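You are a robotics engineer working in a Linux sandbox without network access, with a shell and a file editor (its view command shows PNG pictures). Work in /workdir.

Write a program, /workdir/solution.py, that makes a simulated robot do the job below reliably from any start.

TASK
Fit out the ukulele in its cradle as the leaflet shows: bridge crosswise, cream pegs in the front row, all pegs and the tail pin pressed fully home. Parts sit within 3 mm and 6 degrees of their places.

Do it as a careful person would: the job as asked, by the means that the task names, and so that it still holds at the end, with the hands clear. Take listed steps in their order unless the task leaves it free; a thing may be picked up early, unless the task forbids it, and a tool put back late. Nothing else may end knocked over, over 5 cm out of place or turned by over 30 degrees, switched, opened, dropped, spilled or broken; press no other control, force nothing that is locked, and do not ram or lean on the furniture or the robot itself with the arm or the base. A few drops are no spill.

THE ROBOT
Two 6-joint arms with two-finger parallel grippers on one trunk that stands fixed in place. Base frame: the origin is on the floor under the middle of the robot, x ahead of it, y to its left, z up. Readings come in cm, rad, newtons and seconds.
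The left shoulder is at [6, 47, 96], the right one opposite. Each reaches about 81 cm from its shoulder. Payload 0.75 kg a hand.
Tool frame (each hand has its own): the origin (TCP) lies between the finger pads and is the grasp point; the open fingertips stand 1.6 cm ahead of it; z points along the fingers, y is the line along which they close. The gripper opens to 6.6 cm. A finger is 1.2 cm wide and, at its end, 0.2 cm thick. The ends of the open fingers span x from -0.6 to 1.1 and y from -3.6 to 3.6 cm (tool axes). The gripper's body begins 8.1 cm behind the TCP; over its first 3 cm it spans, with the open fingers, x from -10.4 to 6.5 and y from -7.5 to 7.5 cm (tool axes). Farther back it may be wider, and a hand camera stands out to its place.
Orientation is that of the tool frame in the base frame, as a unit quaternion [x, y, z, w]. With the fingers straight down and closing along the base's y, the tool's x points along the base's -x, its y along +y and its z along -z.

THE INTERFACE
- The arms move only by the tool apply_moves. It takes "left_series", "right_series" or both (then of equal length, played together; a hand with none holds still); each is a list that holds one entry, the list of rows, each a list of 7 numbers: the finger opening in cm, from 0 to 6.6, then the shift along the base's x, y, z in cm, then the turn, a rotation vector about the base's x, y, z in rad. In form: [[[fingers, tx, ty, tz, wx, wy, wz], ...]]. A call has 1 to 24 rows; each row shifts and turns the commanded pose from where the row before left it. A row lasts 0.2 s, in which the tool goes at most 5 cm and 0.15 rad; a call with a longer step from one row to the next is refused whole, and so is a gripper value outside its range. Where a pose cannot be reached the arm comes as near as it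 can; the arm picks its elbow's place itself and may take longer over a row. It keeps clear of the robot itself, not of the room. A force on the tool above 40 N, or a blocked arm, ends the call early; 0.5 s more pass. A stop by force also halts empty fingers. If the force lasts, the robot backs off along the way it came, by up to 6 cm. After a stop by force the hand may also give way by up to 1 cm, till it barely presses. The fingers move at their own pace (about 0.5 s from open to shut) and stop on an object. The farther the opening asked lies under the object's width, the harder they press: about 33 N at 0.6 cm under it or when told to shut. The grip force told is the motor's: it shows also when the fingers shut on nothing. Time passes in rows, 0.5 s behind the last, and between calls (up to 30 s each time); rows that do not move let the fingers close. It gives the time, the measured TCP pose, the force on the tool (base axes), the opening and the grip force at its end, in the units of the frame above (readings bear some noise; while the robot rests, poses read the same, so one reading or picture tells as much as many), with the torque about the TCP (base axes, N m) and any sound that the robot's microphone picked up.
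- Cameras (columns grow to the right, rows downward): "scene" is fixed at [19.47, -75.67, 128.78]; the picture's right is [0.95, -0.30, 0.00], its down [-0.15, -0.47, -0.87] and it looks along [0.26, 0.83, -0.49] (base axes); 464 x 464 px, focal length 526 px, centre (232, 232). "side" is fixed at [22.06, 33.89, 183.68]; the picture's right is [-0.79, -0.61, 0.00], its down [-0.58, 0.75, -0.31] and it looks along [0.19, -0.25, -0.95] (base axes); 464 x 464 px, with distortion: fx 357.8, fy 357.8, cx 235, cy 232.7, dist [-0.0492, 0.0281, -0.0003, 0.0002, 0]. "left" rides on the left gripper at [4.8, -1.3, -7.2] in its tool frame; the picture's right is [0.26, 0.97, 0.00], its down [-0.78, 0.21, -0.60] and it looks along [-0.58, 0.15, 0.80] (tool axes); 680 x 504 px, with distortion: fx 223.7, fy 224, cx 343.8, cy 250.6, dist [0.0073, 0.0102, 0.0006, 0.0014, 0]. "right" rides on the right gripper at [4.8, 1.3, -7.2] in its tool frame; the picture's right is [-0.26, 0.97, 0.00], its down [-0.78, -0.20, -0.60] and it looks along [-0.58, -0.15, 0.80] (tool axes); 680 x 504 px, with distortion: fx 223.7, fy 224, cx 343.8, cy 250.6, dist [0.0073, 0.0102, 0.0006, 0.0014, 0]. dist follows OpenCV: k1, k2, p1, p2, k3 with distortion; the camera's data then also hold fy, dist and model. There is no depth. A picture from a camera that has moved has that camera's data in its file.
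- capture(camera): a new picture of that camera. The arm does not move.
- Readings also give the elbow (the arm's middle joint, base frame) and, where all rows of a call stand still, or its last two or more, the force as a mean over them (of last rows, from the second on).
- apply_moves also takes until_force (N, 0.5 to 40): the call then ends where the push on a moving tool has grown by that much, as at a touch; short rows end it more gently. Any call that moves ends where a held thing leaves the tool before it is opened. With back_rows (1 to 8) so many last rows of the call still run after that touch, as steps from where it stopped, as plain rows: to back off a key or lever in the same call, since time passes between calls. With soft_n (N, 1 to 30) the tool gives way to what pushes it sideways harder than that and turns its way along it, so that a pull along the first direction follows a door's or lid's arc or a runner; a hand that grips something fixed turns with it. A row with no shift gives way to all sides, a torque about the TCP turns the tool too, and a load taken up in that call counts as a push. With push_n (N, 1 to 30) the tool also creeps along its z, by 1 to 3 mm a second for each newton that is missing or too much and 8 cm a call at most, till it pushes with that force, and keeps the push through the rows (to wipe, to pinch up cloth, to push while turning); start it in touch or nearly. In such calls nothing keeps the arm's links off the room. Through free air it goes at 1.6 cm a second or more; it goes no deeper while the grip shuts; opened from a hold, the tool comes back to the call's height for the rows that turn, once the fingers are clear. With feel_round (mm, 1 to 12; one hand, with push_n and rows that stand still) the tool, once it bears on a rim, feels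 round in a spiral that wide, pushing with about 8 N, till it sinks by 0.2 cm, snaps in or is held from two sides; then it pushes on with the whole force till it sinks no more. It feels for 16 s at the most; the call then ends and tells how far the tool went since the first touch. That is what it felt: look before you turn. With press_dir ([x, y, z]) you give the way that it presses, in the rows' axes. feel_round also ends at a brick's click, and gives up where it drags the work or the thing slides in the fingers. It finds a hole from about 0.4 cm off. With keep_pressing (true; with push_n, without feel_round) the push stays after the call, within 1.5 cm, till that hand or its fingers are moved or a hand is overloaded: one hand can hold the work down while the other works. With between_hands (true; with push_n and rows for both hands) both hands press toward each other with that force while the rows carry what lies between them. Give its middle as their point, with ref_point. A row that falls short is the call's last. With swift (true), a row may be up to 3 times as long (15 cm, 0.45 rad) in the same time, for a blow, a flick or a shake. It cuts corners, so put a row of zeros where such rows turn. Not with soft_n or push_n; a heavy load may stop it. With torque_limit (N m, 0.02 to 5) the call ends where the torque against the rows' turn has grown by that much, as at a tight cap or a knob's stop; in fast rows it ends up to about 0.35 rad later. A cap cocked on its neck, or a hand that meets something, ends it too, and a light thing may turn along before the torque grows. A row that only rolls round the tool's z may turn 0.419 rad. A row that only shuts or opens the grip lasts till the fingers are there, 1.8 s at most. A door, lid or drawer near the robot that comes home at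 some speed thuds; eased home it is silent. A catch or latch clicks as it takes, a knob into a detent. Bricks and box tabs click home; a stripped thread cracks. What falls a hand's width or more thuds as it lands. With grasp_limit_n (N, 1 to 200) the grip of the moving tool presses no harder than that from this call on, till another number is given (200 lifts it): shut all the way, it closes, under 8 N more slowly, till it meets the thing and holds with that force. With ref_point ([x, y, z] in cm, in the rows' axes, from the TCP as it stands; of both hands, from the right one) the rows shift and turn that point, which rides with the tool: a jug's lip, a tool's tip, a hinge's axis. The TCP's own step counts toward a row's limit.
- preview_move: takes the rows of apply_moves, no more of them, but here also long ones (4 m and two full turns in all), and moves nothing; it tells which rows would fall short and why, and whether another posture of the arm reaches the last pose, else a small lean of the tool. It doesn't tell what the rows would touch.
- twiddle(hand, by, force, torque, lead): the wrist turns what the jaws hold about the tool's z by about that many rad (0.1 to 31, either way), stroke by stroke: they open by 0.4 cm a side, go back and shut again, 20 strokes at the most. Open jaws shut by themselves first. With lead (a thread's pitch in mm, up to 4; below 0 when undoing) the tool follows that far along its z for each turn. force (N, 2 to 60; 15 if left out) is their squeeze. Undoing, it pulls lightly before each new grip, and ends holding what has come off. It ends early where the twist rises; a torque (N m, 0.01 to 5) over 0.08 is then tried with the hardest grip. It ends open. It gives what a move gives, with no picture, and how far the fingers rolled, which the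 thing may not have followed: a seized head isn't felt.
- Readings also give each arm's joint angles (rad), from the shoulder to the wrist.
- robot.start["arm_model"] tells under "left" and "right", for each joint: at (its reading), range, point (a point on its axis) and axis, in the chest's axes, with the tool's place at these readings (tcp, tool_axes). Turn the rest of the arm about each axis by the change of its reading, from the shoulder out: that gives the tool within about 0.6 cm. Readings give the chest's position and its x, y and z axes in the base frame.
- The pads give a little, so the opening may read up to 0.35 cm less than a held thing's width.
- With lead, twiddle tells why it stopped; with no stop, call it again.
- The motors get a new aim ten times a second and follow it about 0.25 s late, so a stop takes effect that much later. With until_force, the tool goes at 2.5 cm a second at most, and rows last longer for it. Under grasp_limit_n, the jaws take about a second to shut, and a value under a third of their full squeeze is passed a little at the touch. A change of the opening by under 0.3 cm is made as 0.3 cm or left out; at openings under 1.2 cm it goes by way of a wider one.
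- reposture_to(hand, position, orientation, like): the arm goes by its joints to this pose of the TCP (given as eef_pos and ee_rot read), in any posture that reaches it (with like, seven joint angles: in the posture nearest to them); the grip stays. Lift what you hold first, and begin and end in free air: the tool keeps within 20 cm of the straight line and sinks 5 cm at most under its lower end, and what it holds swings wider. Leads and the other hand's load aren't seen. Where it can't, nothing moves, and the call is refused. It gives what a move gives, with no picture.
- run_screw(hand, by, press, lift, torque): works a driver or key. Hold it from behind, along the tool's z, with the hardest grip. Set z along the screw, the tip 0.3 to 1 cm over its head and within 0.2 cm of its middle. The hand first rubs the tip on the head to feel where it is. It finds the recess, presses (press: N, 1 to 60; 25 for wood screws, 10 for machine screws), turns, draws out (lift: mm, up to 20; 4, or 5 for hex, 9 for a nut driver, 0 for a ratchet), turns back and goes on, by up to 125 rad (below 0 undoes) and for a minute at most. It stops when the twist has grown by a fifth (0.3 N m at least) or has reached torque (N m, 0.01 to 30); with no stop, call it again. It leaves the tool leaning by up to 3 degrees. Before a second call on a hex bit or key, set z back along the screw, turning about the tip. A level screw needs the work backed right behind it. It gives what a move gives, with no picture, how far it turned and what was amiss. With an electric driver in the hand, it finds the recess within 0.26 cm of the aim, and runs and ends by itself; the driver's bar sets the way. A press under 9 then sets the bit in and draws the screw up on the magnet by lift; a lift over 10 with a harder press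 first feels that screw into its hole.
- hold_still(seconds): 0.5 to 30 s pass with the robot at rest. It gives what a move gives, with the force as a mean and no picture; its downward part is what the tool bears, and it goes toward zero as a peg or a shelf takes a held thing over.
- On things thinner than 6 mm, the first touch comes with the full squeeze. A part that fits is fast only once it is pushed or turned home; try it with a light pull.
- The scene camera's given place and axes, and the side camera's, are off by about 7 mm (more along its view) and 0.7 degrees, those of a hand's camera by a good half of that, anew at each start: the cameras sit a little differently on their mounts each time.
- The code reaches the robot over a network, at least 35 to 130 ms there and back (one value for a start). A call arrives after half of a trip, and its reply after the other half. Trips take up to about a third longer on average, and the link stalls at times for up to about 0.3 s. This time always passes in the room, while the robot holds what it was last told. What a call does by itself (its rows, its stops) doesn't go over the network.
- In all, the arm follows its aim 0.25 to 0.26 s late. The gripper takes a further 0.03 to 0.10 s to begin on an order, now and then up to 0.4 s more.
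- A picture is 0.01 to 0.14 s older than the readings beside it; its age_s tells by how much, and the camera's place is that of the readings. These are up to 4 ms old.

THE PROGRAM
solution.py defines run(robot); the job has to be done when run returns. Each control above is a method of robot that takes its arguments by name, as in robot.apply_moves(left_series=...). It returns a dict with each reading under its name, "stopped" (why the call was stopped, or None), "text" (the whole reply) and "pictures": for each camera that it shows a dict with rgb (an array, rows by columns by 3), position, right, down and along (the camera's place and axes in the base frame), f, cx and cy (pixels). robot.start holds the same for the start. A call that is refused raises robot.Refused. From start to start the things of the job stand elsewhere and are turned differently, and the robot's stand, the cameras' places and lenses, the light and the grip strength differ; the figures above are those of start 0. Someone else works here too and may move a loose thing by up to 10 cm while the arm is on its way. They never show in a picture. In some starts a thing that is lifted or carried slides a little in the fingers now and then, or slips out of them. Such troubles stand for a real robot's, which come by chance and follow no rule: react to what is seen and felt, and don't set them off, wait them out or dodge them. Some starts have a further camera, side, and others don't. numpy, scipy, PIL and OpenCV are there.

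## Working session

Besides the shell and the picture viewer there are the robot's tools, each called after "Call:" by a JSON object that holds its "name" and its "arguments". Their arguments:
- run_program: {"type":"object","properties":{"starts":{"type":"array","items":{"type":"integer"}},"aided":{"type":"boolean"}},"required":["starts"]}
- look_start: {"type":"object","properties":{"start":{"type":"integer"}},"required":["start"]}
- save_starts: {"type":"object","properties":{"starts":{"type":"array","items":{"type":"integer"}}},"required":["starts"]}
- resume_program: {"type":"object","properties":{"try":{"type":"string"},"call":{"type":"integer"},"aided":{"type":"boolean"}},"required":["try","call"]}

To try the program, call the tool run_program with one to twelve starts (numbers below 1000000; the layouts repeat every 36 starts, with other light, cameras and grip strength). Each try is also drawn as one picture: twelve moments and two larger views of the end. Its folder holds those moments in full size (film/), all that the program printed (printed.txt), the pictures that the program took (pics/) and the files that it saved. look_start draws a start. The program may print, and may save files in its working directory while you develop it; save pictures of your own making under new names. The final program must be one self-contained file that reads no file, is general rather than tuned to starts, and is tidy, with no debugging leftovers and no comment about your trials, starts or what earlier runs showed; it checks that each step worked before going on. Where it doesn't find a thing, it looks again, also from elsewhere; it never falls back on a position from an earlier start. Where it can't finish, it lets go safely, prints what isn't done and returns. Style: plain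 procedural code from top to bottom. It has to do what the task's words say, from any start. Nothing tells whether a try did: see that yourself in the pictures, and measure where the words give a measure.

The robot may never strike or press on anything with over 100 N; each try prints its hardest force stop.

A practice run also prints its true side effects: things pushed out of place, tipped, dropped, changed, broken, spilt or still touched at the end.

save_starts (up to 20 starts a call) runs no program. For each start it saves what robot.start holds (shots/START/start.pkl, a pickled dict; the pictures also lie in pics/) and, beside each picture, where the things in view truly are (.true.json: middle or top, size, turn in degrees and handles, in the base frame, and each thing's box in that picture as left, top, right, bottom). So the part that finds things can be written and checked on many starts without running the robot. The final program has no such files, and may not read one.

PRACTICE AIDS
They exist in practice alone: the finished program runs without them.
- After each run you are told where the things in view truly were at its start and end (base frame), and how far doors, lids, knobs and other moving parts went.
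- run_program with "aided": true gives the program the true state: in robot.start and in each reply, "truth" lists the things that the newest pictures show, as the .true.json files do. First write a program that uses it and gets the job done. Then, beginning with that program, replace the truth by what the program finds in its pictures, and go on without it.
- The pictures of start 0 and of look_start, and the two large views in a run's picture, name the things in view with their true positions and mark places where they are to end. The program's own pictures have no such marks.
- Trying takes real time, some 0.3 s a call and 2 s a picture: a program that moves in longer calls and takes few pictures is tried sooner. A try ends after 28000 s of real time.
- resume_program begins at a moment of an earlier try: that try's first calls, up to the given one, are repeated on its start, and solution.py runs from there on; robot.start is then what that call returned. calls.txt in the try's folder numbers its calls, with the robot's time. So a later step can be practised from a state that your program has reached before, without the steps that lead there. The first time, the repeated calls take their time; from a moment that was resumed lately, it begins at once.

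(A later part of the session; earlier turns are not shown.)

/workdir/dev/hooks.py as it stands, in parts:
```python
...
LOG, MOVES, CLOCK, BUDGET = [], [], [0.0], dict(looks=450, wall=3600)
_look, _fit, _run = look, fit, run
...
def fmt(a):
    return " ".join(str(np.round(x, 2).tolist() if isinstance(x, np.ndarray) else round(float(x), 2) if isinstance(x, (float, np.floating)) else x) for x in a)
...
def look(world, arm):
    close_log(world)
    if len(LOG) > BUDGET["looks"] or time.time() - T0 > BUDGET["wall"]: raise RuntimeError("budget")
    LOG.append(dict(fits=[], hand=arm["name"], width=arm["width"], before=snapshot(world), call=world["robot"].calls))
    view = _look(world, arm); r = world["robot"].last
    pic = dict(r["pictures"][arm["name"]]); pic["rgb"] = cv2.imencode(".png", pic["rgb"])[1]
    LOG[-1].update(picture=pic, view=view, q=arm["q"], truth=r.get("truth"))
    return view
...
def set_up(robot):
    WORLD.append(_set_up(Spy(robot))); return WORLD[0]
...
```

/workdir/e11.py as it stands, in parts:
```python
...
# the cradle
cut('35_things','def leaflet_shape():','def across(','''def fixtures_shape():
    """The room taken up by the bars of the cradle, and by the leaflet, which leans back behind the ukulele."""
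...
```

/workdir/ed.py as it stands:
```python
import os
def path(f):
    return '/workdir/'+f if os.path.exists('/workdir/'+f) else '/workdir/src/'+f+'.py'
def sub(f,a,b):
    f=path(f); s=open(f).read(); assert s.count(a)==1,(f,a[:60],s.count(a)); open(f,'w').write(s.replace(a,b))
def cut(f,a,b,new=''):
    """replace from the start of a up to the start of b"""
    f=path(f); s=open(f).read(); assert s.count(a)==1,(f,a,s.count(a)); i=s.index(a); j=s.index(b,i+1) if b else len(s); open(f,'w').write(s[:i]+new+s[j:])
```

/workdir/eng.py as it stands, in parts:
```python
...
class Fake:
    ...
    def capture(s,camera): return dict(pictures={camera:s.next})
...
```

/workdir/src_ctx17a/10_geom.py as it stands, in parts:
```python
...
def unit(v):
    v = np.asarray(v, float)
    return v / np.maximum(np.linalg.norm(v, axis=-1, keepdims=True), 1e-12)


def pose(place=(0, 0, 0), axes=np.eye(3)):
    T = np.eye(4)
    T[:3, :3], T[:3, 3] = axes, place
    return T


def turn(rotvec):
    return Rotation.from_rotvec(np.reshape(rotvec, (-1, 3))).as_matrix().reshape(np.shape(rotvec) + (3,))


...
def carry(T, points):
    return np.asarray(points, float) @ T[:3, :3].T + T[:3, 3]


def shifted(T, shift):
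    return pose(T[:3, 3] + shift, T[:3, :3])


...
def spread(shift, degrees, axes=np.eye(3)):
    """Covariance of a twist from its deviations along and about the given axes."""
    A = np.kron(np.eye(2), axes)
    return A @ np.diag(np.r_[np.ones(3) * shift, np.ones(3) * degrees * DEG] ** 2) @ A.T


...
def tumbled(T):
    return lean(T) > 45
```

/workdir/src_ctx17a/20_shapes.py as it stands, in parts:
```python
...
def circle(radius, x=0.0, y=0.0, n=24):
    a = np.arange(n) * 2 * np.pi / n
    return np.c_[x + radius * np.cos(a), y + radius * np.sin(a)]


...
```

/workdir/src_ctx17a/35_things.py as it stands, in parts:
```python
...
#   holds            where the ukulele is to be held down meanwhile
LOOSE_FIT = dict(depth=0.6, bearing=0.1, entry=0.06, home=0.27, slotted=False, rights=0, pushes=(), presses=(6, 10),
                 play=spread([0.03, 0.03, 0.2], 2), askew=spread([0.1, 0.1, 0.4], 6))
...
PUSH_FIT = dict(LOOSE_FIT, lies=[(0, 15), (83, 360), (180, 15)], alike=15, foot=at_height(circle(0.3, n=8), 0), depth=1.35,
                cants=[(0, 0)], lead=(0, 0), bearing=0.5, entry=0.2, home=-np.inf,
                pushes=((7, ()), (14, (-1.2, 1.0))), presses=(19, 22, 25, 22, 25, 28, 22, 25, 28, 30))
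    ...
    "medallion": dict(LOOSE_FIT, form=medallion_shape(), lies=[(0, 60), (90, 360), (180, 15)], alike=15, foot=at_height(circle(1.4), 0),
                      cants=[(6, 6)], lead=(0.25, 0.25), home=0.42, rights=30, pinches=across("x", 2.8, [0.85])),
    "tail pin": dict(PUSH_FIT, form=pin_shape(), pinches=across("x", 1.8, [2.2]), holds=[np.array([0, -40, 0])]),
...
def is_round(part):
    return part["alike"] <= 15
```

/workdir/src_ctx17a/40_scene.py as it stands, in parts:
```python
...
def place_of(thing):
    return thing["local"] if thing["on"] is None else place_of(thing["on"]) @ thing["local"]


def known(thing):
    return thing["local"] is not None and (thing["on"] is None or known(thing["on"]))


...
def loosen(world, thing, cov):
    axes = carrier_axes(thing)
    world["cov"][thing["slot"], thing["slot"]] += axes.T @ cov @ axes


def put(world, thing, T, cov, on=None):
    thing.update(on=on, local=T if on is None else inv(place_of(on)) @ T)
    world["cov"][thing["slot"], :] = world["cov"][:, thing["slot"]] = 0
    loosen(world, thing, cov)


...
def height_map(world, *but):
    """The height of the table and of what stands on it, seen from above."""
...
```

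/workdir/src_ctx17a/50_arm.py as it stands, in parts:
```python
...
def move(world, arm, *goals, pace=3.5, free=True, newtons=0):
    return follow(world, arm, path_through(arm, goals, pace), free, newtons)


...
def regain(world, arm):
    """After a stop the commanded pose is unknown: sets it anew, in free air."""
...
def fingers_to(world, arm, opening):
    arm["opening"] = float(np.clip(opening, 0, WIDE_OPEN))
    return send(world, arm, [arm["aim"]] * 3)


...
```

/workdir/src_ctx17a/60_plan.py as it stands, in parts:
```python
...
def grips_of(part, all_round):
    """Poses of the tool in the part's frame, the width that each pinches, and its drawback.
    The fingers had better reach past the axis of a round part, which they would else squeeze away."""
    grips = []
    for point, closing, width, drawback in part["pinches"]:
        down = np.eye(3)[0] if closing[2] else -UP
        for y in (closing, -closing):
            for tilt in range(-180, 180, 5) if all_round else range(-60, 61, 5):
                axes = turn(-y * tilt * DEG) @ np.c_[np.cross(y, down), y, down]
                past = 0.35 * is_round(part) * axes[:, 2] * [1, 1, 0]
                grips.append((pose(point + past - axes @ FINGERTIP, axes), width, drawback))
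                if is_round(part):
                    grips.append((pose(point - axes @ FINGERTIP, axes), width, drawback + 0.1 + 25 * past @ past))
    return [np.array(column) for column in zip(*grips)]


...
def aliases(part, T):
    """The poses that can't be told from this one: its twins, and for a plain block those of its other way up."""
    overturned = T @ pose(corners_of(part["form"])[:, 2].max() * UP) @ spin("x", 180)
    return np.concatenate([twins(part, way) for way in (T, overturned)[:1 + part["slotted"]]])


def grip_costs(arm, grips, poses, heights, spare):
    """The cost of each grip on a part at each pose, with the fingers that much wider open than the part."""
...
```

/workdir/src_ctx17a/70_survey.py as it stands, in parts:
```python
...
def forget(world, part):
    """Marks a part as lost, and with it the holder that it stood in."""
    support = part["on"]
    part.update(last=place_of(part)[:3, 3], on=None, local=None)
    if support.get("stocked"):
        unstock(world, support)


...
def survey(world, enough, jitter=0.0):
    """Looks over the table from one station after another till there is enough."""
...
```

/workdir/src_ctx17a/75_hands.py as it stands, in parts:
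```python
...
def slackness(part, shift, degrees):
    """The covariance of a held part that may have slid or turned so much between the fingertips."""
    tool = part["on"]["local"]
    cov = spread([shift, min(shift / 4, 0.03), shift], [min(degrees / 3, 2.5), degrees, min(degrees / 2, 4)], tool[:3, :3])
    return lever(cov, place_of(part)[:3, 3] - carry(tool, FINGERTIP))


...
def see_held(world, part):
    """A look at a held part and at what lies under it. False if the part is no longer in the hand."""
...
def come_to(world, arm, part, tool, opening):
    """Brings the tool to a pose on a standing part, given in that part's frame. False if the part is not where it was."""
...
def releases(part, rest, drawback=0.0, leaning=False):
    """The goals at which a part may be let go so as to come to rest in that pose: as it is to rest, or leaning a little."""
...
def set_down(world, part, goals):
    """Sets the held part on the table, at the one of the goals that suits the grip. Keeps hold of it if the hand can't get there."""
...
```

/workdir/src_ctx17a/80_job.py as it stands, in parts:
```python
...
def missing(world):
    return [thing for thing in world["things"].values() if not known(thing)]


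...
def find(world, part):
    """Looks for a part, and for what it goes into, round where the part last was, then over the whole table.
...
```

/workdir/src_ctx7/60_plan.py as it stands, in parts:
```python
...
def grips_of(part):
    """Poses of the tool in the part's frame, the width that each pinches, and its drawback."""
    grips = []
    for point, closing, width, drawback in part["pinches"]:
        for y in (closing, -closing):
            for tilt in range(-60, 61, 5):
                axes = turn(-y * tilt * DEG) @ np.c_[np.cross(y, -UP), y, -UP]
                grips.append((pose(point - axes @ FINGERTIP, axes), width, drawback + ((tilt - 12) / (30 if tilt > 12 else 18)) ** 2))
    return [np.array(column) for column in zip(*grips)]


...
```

View /workdir/v/a.png

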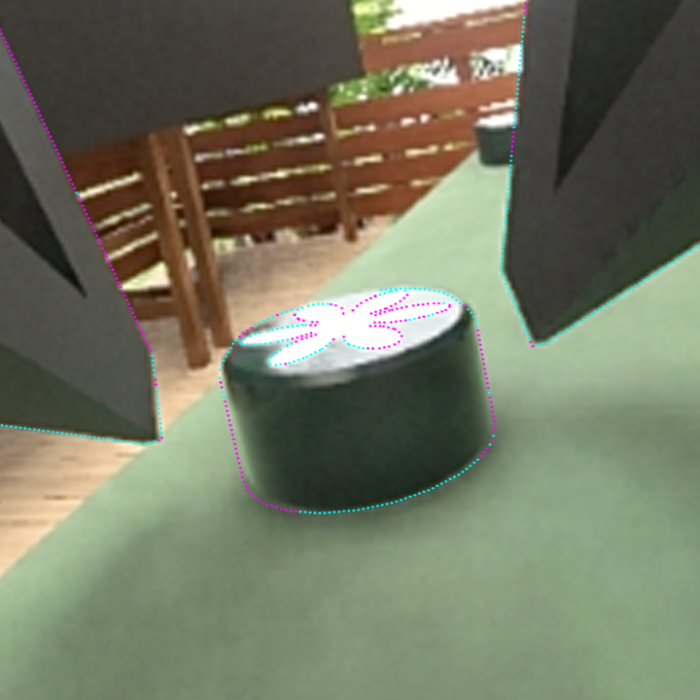

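```bash
cd /workdir && cat > solution.py <<'E'
def run(robot):
    for limit in (4, 8, 15, 25, 200):
        r = robot.apply_moves(right_series=[[[0, 0, 0, 0, 0, 0, 0]] * 3], grasp_limit_n=limit)
        print(limit, "width", r["right_width"], "grip", r["right_grip_force"], r["time"], r.get("heard"))
        robot.capture(camera="right")
    r = robot.apply_moves(right_series=[[[0, 0, 0, 0.7, 0, 0, 0]] * 5])
    print("lifted: width", r["right_width"], "grip", r["right_grip_force"], r["time"], r.get("heard"))
    robot.capture(camera="right")
E
```

```text
(no output)
```

Call:
{"name": "resume_program", "arguments": {"try": "046_start302", "call": 348}}

```text
start 302: the program ran to its end; ended at 559 s after 12 calls; force stops 0; side effects: none; picture: runs/048_start302/film.png
truly, at the start (base frame, cm): round soundboard middle [42.7, 40.7, 74.9], turned -29.0 degrees; cream bone saddle middle [39.0, 28.5, 75.4], turned -90.0 degrees; black string nut middle [42.1, 13.4, 74.9], turned 163.0 degrees; dark fretboard middle [40.2, -8.9, 75.2], turned -98.0 degrees; shell medallion middle [33.4, 7.7, 74.7], turned -108.0 degrees; shell medallion middle [32.5, 28.7, 74.7], turned 96.0 degrees; cream tuning peg middle [37.0, -30.5, 76.3], turned -90.0 degrees; cream tuning peg middle [37.0, -35.5, 76.3], turned -90.0 degrees; cream tuning peg middle [37.0, -40.5, 76.3], turned -90.0 degrees; cream tuning peg middle [37.0, -45.5, 76.3], turned -90.0 degrees; black tuning peg middle [42.5, -30.5, 76.3], turned -90.0 degrees; black tuning peg middle [42.5, -35.5, 76.3], turned -90.0 degrees; black tuning peg middle [42.5, -40.5, 76.3], turned -90.0 degrees; black tuning peg middle [42.5, -45.5, 76.3], turned -90.0 degrees; brass tail pin middle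 [39.7, -50.5, 76.0], turned -90.0 degrees; ukulele body middle [56.0, -10.7, 76.9], turned -90.0 degrees
truly, at the end (base frame, cm): round soundboard middle [55.9, 7.5, 78.1], turned -87.0 degrees; cream bone saddle middle [55.9, 7.4, 79.2], turned 93.0 degrees; black string nut middle [56.1, -24.3, 78.1], turned 91.0 degrees; dark fretboard middle [56.0, -13.5, 78.2], turned -90.0 degrees; shell medallion middle [32.6, 8.8, 74.7], turned -108.0 degrees; shell medallion middle [32.5, 28.7, 74.7], turned 96.0 degrees; cream tuning peg middle [37.0, -30.5, 76.3], turned -90.0 degrees; cream tuning peg middle [37.0, -35.5, 76.3], turned -90.0 degrees; cream tuning peg middle [37.0, -40.5, 76.3], turned -90.0 degrees; cream tuning peg middle [37.0, -45.5, 76.3], turned -90.0 degrees; black tuning peg middle [42.5, -30.5, 76.3], turned -90.0 degrees; black tuning peg middle [42.5, -35.5, 76.3], turned -90.0 degrees; black tuning peg middle [42.5, -40.5, 76.3], turned -90.0 degrees; black tuning peg middle [42.5, -45.5, 76.3], turned -90.0 degrees; brass tail pin middle [55.8, 15.8, 78.0], turned 43.0 degrees; ukulele body middle [56.0, -10.7, 76.9], turned -90.0 degrees
4 width 0.0 grip 8.9 551.9 None
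8 width 0.0 grip 8.9 553.1 None
15 width 0.0 grip 8.9 554.4 None
25 width 0.0 grip 9.0 555.6 None
200 width 0.0 grip 8.5 556.9 None
lifted: width 0.0 grip 8.6 558.5 None
```

```bash
cd /workdir && cat src/40_scene.py | sed -n '/^def locate/,/^def search/p' | head -60; sed -n '/^def review/,/^def /p' src/*.py | head -24; cat > dev/pinch.py <<'E'


def rel(arm, part):
    T = inv(place_of(part)) @ arm["local"]; y = unit(T[:3, 1] * [1, 1, 0]); f = np.cross(UP, y); f = f * np.sign(f @ -T[:3, 0])
    tips = carry(T, np.array([[0.84, 0, 1.6]]))
    return np.array([(tips @ f)[0], tips[0, 2]])
def fresh(world, arm, part):
    view = look(world, arm)
    f = _fit(view, part["form"], place_of(part), spread(0.5, [1, 1, 10]))
    return rel(arm, dict(part, on=None, local=f["pose"])) if False else (lambda T: (T, f["share"]))(f["pose"])
def rel2(arm, P):
    T = inv(P) @ arm["local"]; y = unit(T[:3, 1] * [1, 1, 0]); f = np.cross(UP, y); f = f * np.sign(f @ -T[:3, 0])
    tips = carry(T, np.array([[0.84, 0, 1.6]]))
    return np.array([(tips @ f)[0], tips[0, 2]])
def _run(robot):
    world = set_up(robot); rng = np.random.default_rng(int(robot.start["left_eef_pos"][0] * 1000))
    for arm in world["arms"]:
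        regain(world, arm)
    survey(world, lambda arm, k: k >= 3 and (arm["name"] == "left" or not missing(world)))
    world["begun"] = True
    meds = [p for p in world["parts"] if p["kind"] == "medallion" and known(p)]
    part = min(meds, key=lambda p: np.linalg.norm(place_of(p)[:2, 3] - [40, 15]))
    home, res = place_of(part), open("pinch.txt", "w")
    for trial in range(70):
        if not known(part) and not find(world, part):
            break
        if tumbled(place_of(part)):
            break
        tilt, past, height = rng.choice([25, 35, 45, 50]), rng.uniform(-0.2, 0.8), rng.uniform(0.75, 1.15)
        y = np.eye(3)[0]; axes = turn(-y * tilt * DEG) @ np.c_[np.cross(y, -UP), y, -UP]
        grip = pose(height * UP + past * unit(axes[:, 2] * [1, 1, 0]) - axes @ FINGERTIP, axes)
        grips, starts, heights = (grip[None], np.array([2.8])), aliases(part, place_of(part)), height_map(world, part)
        costs = np.array([grip_costs(a, grips, starts, heights, 1.0)[:, 0] + 5 * ((starts @ grip)[:, 0, 2] < 0.1) for a in world["arms"]])
        a, k = np.unravel_index(costs.argmin(), costs.shape); arm = world["arms"][a]
        if costs.min() > 12:
            continue
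        if not come_to(world, arm, part, inv(place_of(part)) @ starts[k] @ grip, 4.0):
            continue
        r0 = rel2(arm, place_of(part))
        P1, s1 = fresh(world, arm, part); r1 = rel2(arm, P1)
        fingers_to(world, arm, 0); w = arm["width"]
        r2, s2 = np.zeros(2), 0
        if w > 1.5:
            P2, s2 = fresh(world, arm, part); r2 = rel2(arm, P2)
        res.write(fmt([len(LOG), arm["name"], tilt, *r0, *r1, s1, w, *r2, s2]) + "\n"); res.flush()
        if w > 1.5 and np.linalg.norm((place_of(part) - home)[:2, 3]) > 3:
            part.update(hand=arm, pinched=2.8); put(world, part, P2, np.zeros((6, 6)), arm); loosen(world, part, slackness(part, 0.1, 2))
            move(world, arm, shifted(arm["local"], 3 * UP), pace=1.0, free=False)
            if see_held(world, part):
                set_down(world, part, releases(part, home))
            if part["on"] is not arm:
                continue
            w = 0
        fingers_to(world, arm, 4.5)
        move(world, arm, shifted(arm["local"], 3 * UP), pace=1.0, free=False)
        if w < 1.5:
            forget(world, part)
E
./b.sh dev/hooks.py dev/pinch.py
```

```text
def locate(world, view, thing, least=0.5, slack=None, start=None, loose=None):
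    """Fits a thing where it is expected, or within a slack (its own, or that of what is loose) if it fits much better there,
    and the better the less likely that is. If it is found, corrects its pose, the hand's, and all that hangs on them."""
    if not known(thing):
        return False
    found, loose = sighting(world, view, thing, start=start), loose or thing
    if slack is not None and found["share"] < 0.8:
        moved = sighting(world, view, thing, lever(slack, place_of(thing)[:3, 3] - place_of(loose)[:3, 3]), tries=thing.get("tries", 3))
        odd = max(moved["off"] - 2, 0)
        if merit(moved) > 1.35 * merit(found) and worth(thing, moved) > 0.2 + 0.2 * odd and moved["share"] > least + 0.1 * odd:
            loosen(world, loose, slack)
            found = moved
    if found["share"] < least - 0.1 * (found["count"] > 150) or found["count"] < 12:
        return False
    rates, cov = doubt_of(world, view, thing)
    seen = inv(view["pose"]) @ found["pose"]
    gain = world["cov"] @ rates.T @ np.linalg.inv(cov)
    world["cov"] -= gain @ (cov - found["cov"]) @ gain.T
    for _ in range(3):
        step = gain @ twist_to(place_of(thing), view["pose"] @ seen)
        for other in filter(known, world["things"].values()):
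            other["local"] = twisted(other["local"], step[other["slot"]])
        view["pose"] = place_of(view["arm"]) @ view["arm"]["mount"]
    return True


def cells(points):
    return np.clip(np.round((points[..., :2] - MAP_CORNER) / MAP_STEP).astype(int), 0, np.array(MAP_SIZE) - 1)


def cell_points(stride=1):
    return np.stack(np.meshgrid(*(np.arange(0, n, stride) for n in MAP_SIZE), indexing="ij"), -1) * MAP_STEP + MAP_CORNER


def height_map(world, *but):
    """The height of the table and of what stands on it, seen from above."""
    heights, points = np.full(MAP_SIZE, place_of(world["things"]["table"])[2, 3], np.float32), cell_points()
    placed, ukulele = around_it(world, *but), world["things"]["ukulele"]
    for form, T in placed + ([(fixtures_shape(), place_of(ukulele))] if known(ukulele) else []):
        for piece in form["solids"]:
            corners = cells(carry(T, piece["points"]))
            (x0, y0), (x1, y1) = corners.min(0), corners.max(0) + 1
            normals = piece["planes"][:, :3] @ T[:3, :3].T
            normals[np.abs(normals[:, 2]) < 1e-6, 2] = 1e-6
            z = -(points[x0:x1, y0:y1] @ normals[:, :2].T + piece["planes"][:, 3] - normals @ T[:3, 3]) / normals[:, 2]
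            top, bottom = z[..., normals[:, 2] > 0].min(-1), z[..., normals[:, 2] < 0].max(-1)
            heights[x0:x1, y0:y1] = np.maximum(heights[x0:x1, y0:y1], np.where(top > bottom, top, 0))
    return heights


def under(grid, points):
    where = cells(points)
    return grid[where[..., 0], where[..., 1]]


def corners_of(form):
    return np.vstack([piece["points"] for piece in form["solids"]])


def lying(thing, degrees):
def review(world, view, thing):
    """Checks a thing's place against the picture, and searches the picture for it if it is unknown or not where it was."""
    there = worth(thing, sighting(world, view, thing)) if known(thing) else 0
    if there < 0.7 and (not known(thing) or in_plain_view(world, view, thing)):
        if search(world, view, thing, max(0.65, there + 0.12)):
            return True
        if there < 0.5 and known(thing) and vacated(view, thing):
            thing["local"] = None
    return locate(world, view, thing)


# ---------------------------------------------------------------- the arms
# A joint rests short of its aim by its sag and friction. That lag is learnt for either way of moving and added to the aim.

LAGS = np.array([[0, -1.1, -0.5, 0, 0, 0], [0.11, 1.05, 0.45, 0.15, 0.25, 0.14]]).T * DEG
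LAG_DOUBT = np.array([[0.1, 0.4, 0.4, 0.15, 0.2, 0.15], [0.05, 0.25, 0.15, 0.08, 0.1, 0.08]]).T * DEG
LAG_SCATTER = np.array([0.1, 0.16, 0.19, 0.14, 0.18, 0.16]) * DEG
LAG_DRIFT = np.array([0.01, 0.05, 0.06, 0.04, 0.06, 0.05]) * DEG
STIFFNESS = np.array([100, 265, 300, 40, 75, 15]) * 100.0
WIDE_OPEN = 6.6
LEAST_BEND = 0.4
SHOULDER, PITCH = 1, 4
FINE_JOINTS = [0, SHOULDER, PITCH, 5]
```

Call:
{"name": "run_program", "arguments": {"starts": [303,307]}}

```text
start 303: the program ran to its end; ended at 1682 s after 920 calls; force stops 1, the hardest at 40 N; side effects: none; picture: runs/049_start303/film.png
truly, at the start (base frame, cm): round soundboard middle [48.1, 33.4, 74.9], turned -132.0 degrees; cream bone saddle middle [34.0, 23.5, 75.4], turned -90.0 degrees; black string nut middle [32.1, 5.4, 74.9], turned 111.0 degrees; dark fretboard middle [37.9, -13.8, 74.9], turned -90.0 degrees; shell medallion middle [35.5, 0.0, 74.7], turned -25.0 degrees; shell medallion middle [55.7, 17.8, 74.7], turned -132.0 degrees; cream tuning peg middle [32.0, -35.5, 76.3], turned -90.0 degrees; cream tuning peg middle [32.0, -40.5, 76.3], turned -90.0 degrees; cream tuning peg middle [32.0, -45.5, 76.3], turned -90.0 degrees; cream tuning peg middle [32.0, -50.5, 76.3], turned -90.0 degrees; black tuning peg middle [37.5, -35.5, 76.3], turned -90.0 degrees; black tuning peg middle [37.5, -40.5, 76.3], turned -90.0 degrees; black tuning peg middle [37.5, -45.5, 76.3], turned -90.0 degrees; black tuning peg middle [37.5, -50.5, 76.3], turned -90.0 degrees; brass tail pin middle [34.7, -55.5, 76.0], turned -90.0 degrees; ukulele body middle [51.0, -15.7, 76.9], turned -90.0 degrees
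truly, at the end (base frame, cm): round soundboard middle [48.1, 33.4, 74.9], turned -132.0 degrees; cream bone saddle middle [34.0, 23.5, 75.4], turned -90.0 degrees; black string nut middle [32.1, 5.4, 74.9], turned 111.0 degrees; dark fretboard middle [37.9, -13.8, 74.9], turned -90.0 degrees; shell medallion middle [35.2, 0.4, 74.7], turned 169.0 degrees; shell medallion middle [55.7, 17.8, 74.7], turned -132.0 degrees; cream tuning peg middle [32.0, -35.5, 76.3], turned -90.0 degrees; cream tuning peg middle [32.0, -40.5, 76.3], turned -90.0 degrees; cream tuning peg middle [32.0, -45.5, 76.3], turned -90.0 degrees; cream tuning peg middle [32.0, -50.5, 76.3], turned -90.0 degrees; black tuning peg middle [37.5, -35.5, 76.3], turned -90.0 degrees; black tuning peg middle [37.5, -40.5, 76.3], turned -90.0 degrees; black tuning peg middle [37.5, -45.5, 76.3], turned -90.0 degrees; black tuning peg middle [37.5, -50.5, 76.3], turned -90.0 degrees; brass tail pin middle [34.7, -55.5, 76.0], turned -90.0 degrees; ukulele body middle [51.0, -15.7, 76.9], turned -90.0 degrees
294 looks 920 calls 1682 s; wall 1475

start 307: the program ran to its end; ended at 1428 s after 851 calls; force stops 0; side effects: none; picture: runs/049_start307/film.png
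truly, at the start (base frame, cm): round soundboard middle [69.0, 31.6, 74.9], turned -84.0 degrees; cream bone saddle middle [39.0, 28.5, 75.4], turned -90.0 degrees; black string nut middle [48.4, 19.9, 74.9], turned 90.0 degrees; dark fretboard middle [39.2, -8.3, 75.2], turned -67.0 degrees; shell medallion middle [38.5, 11.8, 74.7], turned -110.0 degrees; shell medallion middle [36.4, 5.8, 74.7], turned -59.0 degrees; cream tuning peg middle [37.0, -30.5, 76.3], turned -90.0 degrees; cream tuning peg middle [37.0, -35.5, 76.3], turned -90.0 degrees; cream tuning peg middle [37.0, -40.5, 76.3], turned -90.0 degrees; cream tuning peg middle [37.0, -45.5, 76.3], turned -90.0 degrees; black tuning peg middle [42.5, -30.5, 76.3], turned -90.0 degrees; black tuning peg middle [42.5, -35.5, 76.3], turned -90.0 degrees; black tuning peg middle [42.5, -40.5, 76.3], turned -90.0 degrees; black tuning peg middle [42.5, -45.5, 76.3], turned -90.0 degrees; brass tail pin middle [39.7, -50.5, 76.0], turned -90.0 degrees; ukulele body middle [56.0, -10.7, 76.9], turned -90.0 degrees
truly, at the end (base frame, cm): round soundboard middle [69.0, 31.6, 74.9], turned -84.0 degrees; cream bone saddle middle [39.0, 28.5, 75.4], turned -90.0 degrees; black string nut middle [48.4, 19.9, 74.9], turned 90.0 degrees; dark fretboard middle [39.2, -8.3, 75.2], turned -67.0 degrees; shell medallion middle [39.4, 11.5, 74.7], turned -149.0 degrees; shell medallion middle [36.4, 5.8, 74.7], turned -59.0 degrees; cream tuning peg middle [37.0, -30.5, 76.3], turned -90.0 degrees; cream tuning peg middle [37.0, -35.5, 76.3], turned -90.0 degrees; cream tuning peg middle [37.0, -40.5, 76.3], turned -90.0 degrees; cream tuning peg middle [37.0, -45.5, 76.3], turned -90.0 degrees; black tuning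 peg middle [42.5, -30.5, 76.3], turned -90.0 degrees; black tuning peg middle [42.5, -35.5, 76.3], turned -90.0 degrees; black tuning peg middle [42.5, -40.5, 76.3], turned -90.0 degrees; black tuning peg middle [42.5, -45.5, 76.3], turned -90.0 degrees; brass tail pin middle [39.7, -50.5, 76.0], turned -90.0 degrees; ukulele body middle [56.0, -10.7, 76.9], turned -90.0 degrees
286 looks 851 calls 1428 s; wall 1273
```

```bash
cd /workdir; cat > t97.py <<'E'
import numpy as np,glob,cv2,sys
R=[]
for f in glob.glob('/workdir/runs/%s_*/pinch.txt'%sys.argv[1]):
    for l in open(f):
        a=l.split(); R.append([float(x) for x in a[2:]])
R=np.array(R); print(len(R))
d=R[:,3:5]-R[:,1:3]; print('look minus readings: mean',d.mean(0).round(2),'sd',d.std(0).round(2),'min',d.min(0).round(2),'max',d.max(0).round(2))
im=np.full((500,1600,3),255,np.uint8)
for k,t in enumerate((25,35,45,50)):
    px=lambda f,z:(int(400*k+200+f*200),int(480-z*380))
    for f in (-0.5,0,0.5): cv2.line(im,px(f,0),px(f,1.2),(200,200,200)); cv2.putText(im,str(f),px(f,-0.04),0,0.4,(0,0,0))
    for z in (0.25,0.5,0.75,1): cv2.line(im,px(-0.9,z),px(0.9,z),(200,200,200)); cv2.putText(im,str(z),px(-0.95,z),0,0.4,(0,0,0))
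    cv2.putText(im,'tilt %d'%t,px(-0.3,1.2),0,0.6,(0,0,0))
    for r in R[R[:,0]==t]:
        bad=r[6]<1.5; cv2.circle(im,px(*r[3:5]),5,(0,0,255) if bad else (0,150,0),-1)
        if not bad: cv2.line(im,px(*r[3:5]),px(*r[7:9]),(255,0,0))
cv2.imwrite('/workdir/v/a.png',im)
print(R[R[:,6]<1.5].round(2))
E
rm -f v/a.png; python3 t97.py 049
```

```text
134
look minus readings: mean [-0.16  0.1 ] sd [0.2  0.11] min [-0.78 -0.14] max [0.15 0.41]
[[45.   -0.41  0.8  -0.64  1.08  0.6   0.    0.    0.    0.  ]
 [35.   -0.58  0.83 -0.53  0.96  0.81  0.    0.    0.    0.  ]
 [35.   -0.51  0.88 -0.51  0.97  0.73  0.    0.    0.    0.  ]
 [25.   -0.45  0.91 -0.43  0.97  0.82  0.    0.    0.    0.  ]]
```

View /workdir/v/a.png

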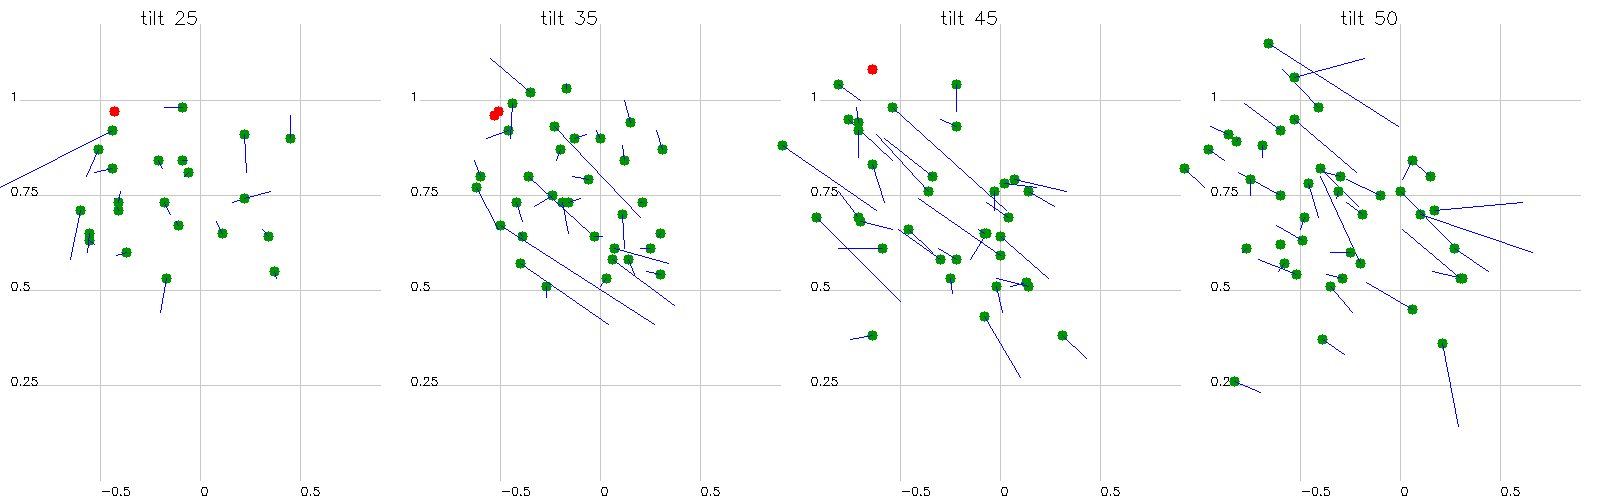

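```bash
cd /workdir && cat > solution.py <<'E'
import numpy as np
def run(robot):
    p0 = np.array(robot.start["right_eef_pos"])
    r = robot.apply_moves(right_series=[[[4.0, -0.06, 0.09, -0.03, 0, 0, 0]] * 5 + [[4.0, 0, 0, 0, 0, 0, 0]] * 2])
    print("moved", np.round(r["right_eef_pos"] - p0, 2))
    robot.capture(camera="right")
    r = robot.apply_moves(right_series=[[[0, 0, 0, 0, 0, 0, 0]] * 3])
    print("width", r["right_width"], "grip", r["right_grip_force"], r["time"], r.get("heard"), np.round(r["right_eef_pos"] - p0, 2))
    robot.capture(camera="right")
    r = robot.apply_moves(right_series=[[[0, 0, 0, 0.7, 0, 0, 0]] * 5])
    print("lifted: width", r["right_width"], "grip", r["right_grip_force"], r["time"], r.get("heard"))
    robot.capture(camera="right")
E
```

```text
(no output)
```

Call:
{"name": "resume_program", "arguments": {"try": "046_start302", "call": 348}}

```text
start 302: the program ran to its end; ended at 553 s after 6 calls; force stops 0; side effects: uke medal0 is still touched; picture: runs/050_start302/film.png
truly, at the start (base frame, cm): round soundboard middle [42.7, 40.7, 74.9], turned -29.0 degrees; cream bone saddle middle [39.0, 28.5, 75.4], turned -90.0 degrees; black string nut middle [42.1, 13.4, 74.9], turned 163.0 degrees; dark fretboard middle [40.2, -8.9, 75.2], turned -98.0 degrees; shell medallion middle [33.4, 7.7, 74.7], turned -108.0 degrees; shell medallion middle [32.5, 28.7, 74.7], turned 96.0 degrees; cream tuning peg middle [37.0, -30.5, 76.3], turned -90.0 degrees; cream tuning peg middle [37.0, -35.5, 76.3], turned -90.0 degrees; cream tuning peg middle [37.0, -40.5, 76.3], turned -90.0 degrees; cream tuning peg middle [37.0, -45.5, 76.3], turned -90.0 degrees; black tuning peg middle [42.5, -30.5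, 76.3], turned -90.0 degrees; black tuning peg middle [42.5, -35.5, 76.3], turned -90.0 degrees; black tuning peg middle [42.5, -40.5, 76.3], turned -90.0 degrees; black tuning peg middle [42.5, -45.5, 76.3], turned -90.0 degrees; brass tail pin middle [39.7, -50.5, 76.0], turned -90.0 degrees; ukulele body middle [56.0, -10.7, 76.9], turned -90.0 degrees
truly, at the end (base frame, cm): round soundboard middle [55.9, 7.5, 78.1], turned -87.0 degrees; cream bone saddle middle [55.9, 7.4, 79.2], turned 93.0 degrees; black string nut middle [56.1, -24.3, 78.1], turned 91.0 degrees; dark fretboard middle [56.0, -13.5, 78.2], turned -90.0 degrees; shell medallion middle [33.0, 7.2, 75.8], turned -109.0 degrees; shell medallion middle [32.5, 28.7, 74.7], turned 96.0 degrees; cream tuning peg middle [37.0, -30.5, 76.3], turned -90.0 degrees; cream tuning peg middle [37.0, -35.5, 76.3], turned -90.0 degrees; cream tuning peg middle [37.0, -40.5, 76.3], turned -90.0 degrees; cream tuning peg middle [37.0, -45.5, 76.3], turned -90.0 degrees; black tuning peg middle [42.5, -30.5, 76.3], turned -90.0 degrees; black tuning peg middle [42.5, -35.5, 76.3], turned -90.0 degrees; black tuning peg middle [42.5, -40.5, 76.3], turned -90.0 degrees; black tuning peg middle [42.5, -45.5, 76.3], turned -90.0 degrees; brass tail pin middle [55.8, 15.8, 78.0], turned 43.0 degrees; ukulele body middle [56.0, -10.7, 76.9], turned -90.0 degrees
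moved [-0.49  0.22 -0.35]
width 2.64 grip 33.4 551.7 None [-0.47  0.32 -0.25]
lifted: width 2.64 grip 33.4 553.4 None
```

```bash
cd /workdir && python3 - <<'E'
from ed import *
sub('60_plan','past = 0.35 * is_round(part) * axes[:, 2] * [1, 1, 0]','past = part["past"] * axes[:, 2] * [1, 1, 0]')
sub('60_plan','                if is_round(part):\n                    grips.append','                if part["past"]:\n                    grips.append')
sub('35_things','slotted=False, rights=0, pushes=()','slotted=False, rights=0, past=0, pushes=()')
sub('35_things','cants=[(0, 0)], lead=(0, 0), bearing=0.5, entry=0.2, home=-np.inf,','cants=[(0, 0)], lead=(0, 0), bearing=0.5, entry=0.2, home=-np.inf, past=0.35,')
sub('35_things','home=0.42, rights=30, pinches','home=0.42, rights=30, past=0.75, pinches')
sub('35_things','#   rim  ','#   past             how far level fingers are to reach past the axis of a round part, which they would else squeeze away\n#   rim  ')
sub('60_plan','''and its drawback.
    The fingers had better reach past the axis of a round part, which they would else squeeze away."""''','''and its drawback."""''')
E
grep -v sink runs/046_start309/log.txt | awk '$1>=28 && $1<=64' | grep -v "see_standing\|line_up" | sed 's/ F \[[^]]*\]//; s/see_held//' | cut -c1-125; grep -v sink runs/046_start303/log.txt | awk '$1>=66 && $1<=80' | grep -v "see_standing\|line_up" | cut -c1-150
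```

```text
28  -0.55 -0.03 h +0.42 +0.78 r -6.2 +4.4 +0.7 w 3.47 [1.0, 0.08, 2.37] uku 0.92/390 nut 0.59/57 nut 0.68/65
29  -0.25 +0.05 h +0.61 +0.92 r -4.5 +4.0 +0.2 w 3.47 [1.02, 0.08, 2.37] uku 0.97/353 nut 0.60/58 nut 0.70/70
30  +0.01 -0.09 h -0.12 +0.25 r -11.9 +3.6 -1.7 w 3.47 [1.26, 0.05, 2.25] uku 0.93/350 nut 0.42/42 nut 0.74/75
31  -0.13 +0.10 h +0.77 +1.07 r -3.9 +4.0 +0.3 w 3.47 [1.25, 0.04, 2.26] uku 0.94/346 nut 0.78/78 nut 0.77/79
32  +0.01 +0.06 h -0.18 +0.11 r -3.9 +3.7 -0.8 w 3.47 [1.24, 0.04, 2.25] uku 0.97/337 nut 0.61/59 nut 0.63/64
33  -0.20 +0.07 h +0.76 +1.05 r -3.9 +3.7 +0.4 w 3.47 [1.24, 0.03, 2.25] uku 0.97/343 nut 0.75/75 nut 0.62/70
34  +0.02 +0.03 h -0.16 +0.09 r -3.9 +3.2 -0.4 w 3.47 [1.25, 0.03, 2.25] uku 0.95/330 nut 0.55/55 nut 0.55/56
35  -0.31 +0.10 h +0.65 +0.98 r -4.0 +4.4 -0.2 w 3.5 [1.25, 0.03, 2.24] uku 0.92/335 nut 0.69/70 nut 0.72/73
36  +0.02 +0.03 h -0.15 +0.13 r -4.0 +3.6 -0.3 w 3.47 [1.24, 0.03, 2.24] uku 0.96/328 nut 0.54/54 nut 0.54/53
37  -0.40 -0.04 h +0.71 +1.02 r -3.8 +4.1 -0.2 w 3.5 [1.25, 0.03, 2.24] uku 0.97/344 nut 0.77/78 nut 0.78/79
38  +0.03 +0.04 h -0.15 +0.06 r -3.9 +2.5 -0.9 w 3.47 [1.24, 0.03, 2.24] uku 0.96/332 nut 0.53/53 nut 0.57/54
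39  -0.31 +0.07 h +0.80 +1.11 r -3.8 +4.2 +0.1 w 3.47 [1.25, 0.04, 2.24] uku 0.94/340 nut 0.74/74 nut 0.74/74
40  +0.03 +0.04 h -0.15 +0.15 r -4.0 +4.0 -0.5 w 3.47 [1.24, 0.04, 2.23] uku 0.95/325 nut 0.47/47 nut 0.52/49
41  -0.37 +0.04 h +0.59 +0.92 r -3.7 +4.3 -0.0 w 3.47 [1.25, 0.04, 2.23] uku 0.96/348 nut 0.70/70 nut 0.71/71
42  +0.02 +0.04 h -0.15 +0.10 r -3.8 +3.2 -0.8 w 3.47 [1.24, 0.04, 2.23] uku 0.97/333 nut 0.52/53 nut 0.52/53
43  -0.37 -0.08 h +0.56 +0.88 r -3.8 +4.3 +0.3 w 3.47 [1.25, 0.04, 2.23] uku 0.94/340 nut 0.79/79 nut 0.79/79
44  +0.03 +0.02 h -0.15 +0.10 r -4.0 +3.1 -0.3 w 3.47 [1.25, 0.04, 2.23] nut 0.49/50 nut 0.45/45 nut 0.53/54
45  -0.13 +0.18 h +0.80 +1.09 r -3.8 +3.8 +0.1 w 3.47 [1.25, 0.03, 2.23] uku 0.89/332 nut 0.76/77 nut 0.74/75
46  +0.03 +0.04 h -0.16 +0.18 r -3.8 +4.5 -0.8 w 3.47 [1.25, 0.04, 2.23] uku 0.94/330 nut 0.48/48 nut 0.55/53
47  -0.44 +0.15 h +0.74 +1.05 r -3.9 +4.0 +0.0 w 3.47 [1.25, 0.04, 2.22] uku 0.95/354 nut 0.75/76 nut 0.75/75
48  +0.02 +0.04 h -0.15 +0.15 r -3.7 +3.9 -0.7 w 3.47 [1.25, 0.04, 2.23] uku 0.95/338 nut 0.46/46 nut 0.51/46
48 enter ----- nut False 237
49  -14.44 +33.91 h -2.24 -2.18 r -1.0 +1.1 -40.3 w 3.47 [1.26, 0.04, 2.23] uku 0.59/161 uku 0.63/205 nut 0.90/91
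50  -14.45 +33.71 h -3.33 -3.32 r -0.5 +0.1 -40.4 w 3.47 [1.26, 0.03, 2.22] uku 0.79/118 uku 0.81/118 nut 0.87/88
51 set_down True [41.74, 9.51, 74.07] [41.7, 9.53, 74.07] 0.15 uku 0.65/315 nut 0.96/89 nut 0.96/89
54  -14.37 +33.77 h -0.75 -0.70 r +1.1 -0.8 -40.6 w 3.47 [0.82, 0.0, 2.72] uku 0.64/223 uku 0.66/222 nut 0.95/75
54 pick nut True right cost 3.81 w 3.6 tilt 25.96 False
55  +0.08 +0.34 h +6.11 +6.27 r -2.4 +2.0 +0.2 w 3.47 [0.84, 0.01, 2.71] uku 0.92/231 nut 0.77/61 nut 0.76/61
56  -0.14 -0.05 h +1.41 +1.69 r -3.7 +3.7 -0.7 w 3.47 [0.84, 0.01, 2.71] uku 0.96/385 nut 0.56/44 nut 0.56/45
57  -0.13 -0.09 h +0.82 +1.13 r +5.0 +3.8 -0.7 w 3.47 [0.79, 0.0, 2.61] uku 0.98/385 nut 0.52/41 nut 0.63/52
58  -0.34 +0.09 h +0.70 +0.81 r -3.0 +1.1 +5.0 w 3.47 [0.68, -0.03, 2.52] uku 0.97/386 nut 0.41/33 nut 0.56/48
59  -0.32 -0.17 h +0.59 +1.06 r -2.9 +7.0 -3.6 w 3.47 [0.79, 0.02, 2.55] uku 0.89/356 nut 0.36/31 nut 0.71/58
60  -0.34 -0.04 h +0.47 +0.81 r -4.9 +4.3 -0.3 w 3.47 [0.79, 0.01, 2.59] uku 0.95/379 nut 0.57/47 nut 0.59/56
61  +0.03 +0.08 h -0.16 +0.11 r -4.6 +3.4 -0.5 w 3.47 [0.8, 0.01, 2.57] uku 0.97/391 nut 0.45/37 nut 0.49/45
62  -0.32 +0.08 h +0.63 +0.96 r -4.2 +4.2 +0.3 w 3.47 [0.83, 0.02, 2.57] uku 0.96/369 nut 0.56/46 nut 0.52/54
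63  +0.02 +0.10 h -0.33 -0.07 r -4.5 +3.2 -0.4 w 3.47 [0.83, 0.02, 2.55] uku 0.96/383 nut 0.59/34 nut 0.56/34
63 push_in 3 +0.09 +0.03 h -0.35 -0.09 r -4.7 +3.1 -0.3
63 enter ----- nut True 56
64 inspect nut True proud 0.25 +0.01 +0.00 h -0.41 -0.35 r -0.1 -1.0 +0.0 uku 0.95/314 nut 0.71/37 nut 0.71/37
66 see_held -15.81 +17.53 h -0.34 -0.23 r -0.1 -2.2 -0.0 F [13, -3, -9] w 2.62 [0.99, 0.01, 2.05] uku 0.46/37 med 0.60/29 med 0.78/41
66 pick medallion 1 True left cost 5.5 w 2.8 tilt 43.85 False
67 see_held -0.22 -0.85 h +6.14 +6.38 r -2.6 +4.2 -0.1 F [-13, 14, 3] w 2.62 [0.99, 0.02, 2.05] uku 0.23/204 uku 0.98/614 med 0.93/43
68 see_held -0.13 +0.03 h +1.13 +1.42 r -0.1 +6.0 -0.1 F [-6, 9, 5] w 2.62 [0.98, 0.02, 2.07] uku 0.93/650 med 0.73/36 med 0.76/47
69 see_held -0.08 +0.03 h +0.68 +0.95 r +0.1 +5.6 -0.1 F [4, -7, 4] w 2.62 [0.97, 0.03, 2.07] uku 0.94/624 med 0.82/40
70 see_held +0.17 +0.01 h -0.13 +0.09 r -0.5 +4.5 -0.1 F [2, -5, 6] w 2.62 [0.97, 0.03, 2.07] uku 0.93/584 med 0.59/27 med 0.60/29
71 see_held -0.11 -0.05 h +0.72 +1.01 r +0.2 +6.0 -0.1 F [-19, 24, 4] w 2.62 [0.97, 0.03, 2.06] uku 0.95/633 med 0.76/36 med 0.78/35
71 call 330 apply_moves {'stopped': 'stopped in row 2 (left hand): the force on the tool passed its limit at 40 N (the readings are from after the sto
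72 see_held +0.14 +0.03 h -0.75 -0.12 r -0.6 +13.0 -0.4 F [-6, 8, 1] w 2.62 [0.99, 0.03, 2.13] med 0.28/26 med 0.33/5 med 0.67/26
72 call 332 apply_moves {'stopped': 'stopped in row 9 (left hand): the force on the tool passed its limit at 40 N (the readings are from after the sto
73 see_held +0.10 +0.03 h +0.53 +0.62 r +0.4 -1.8 -0.0 F [0, 1, 4] w 2.66 [0.95, 0.03, 2.14] uku 0.96/522 med 0.30/14 med 0.72/38
74 see_held +0.05 -0.21 h +0.47 +0.74 r +0.2 +5.6 -0.1 F [-6, 8, 3] w 2.66 [0.95, 0.02, 2.12] uku 0.96/627 med 0.59/36 med 0.61/38
75 see_held -0.15 +0.02 h -0.54 -0.13 r +0.0 +8.5 -0.1 F [-18, 20, 6] w 2.62 [1.01, 0.02, 1.93] med 0.64/9 med 0.42/14 med 0.80/12
76 see_held -0.01 +0.15 h +0.85 +0.99 r -0.1 +2.9 -0.0 F [-2, 1, 4] w 2.66 [1.02, 0.02, 1.95] uku 0.96/602 med 0.73/43 med 0.69/47
77 see_held -0.04 +0.04 h +0.54 +0.83 r -0.0 +6.1 -0.1 F [-22, 25, 3] w 2.66 [1.03, 0.02, 1.94] uku 0.95/658 med 0.75/45 med 0.66/45
78 see_held -0.02 -0.01 h -0.48 -0.23 r +0.1 +5.1 -0.0 F [-3, -1, 8] w 2.62 [1.03, 0.02, 1.95] uku 0.95/654 med 0.60/15 med 0.63/11
78 push_in 3 +0.02 -0.11 h -0.48 -0.24 r +0.2 +5.0 -0.0
78 enter ----- medallion 1 True 97
79 inspect medallion 1 True proud 0.14 -0.00 -0.01 h -0.51 -0.46 r +0.1 -1.0 -0.0 uku 0.97/575 med 0.89/118
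79 fit_part ===== medallion 1 True 116 calls; now 393 t 620.4 cpu 69.66 wall 728.33
```

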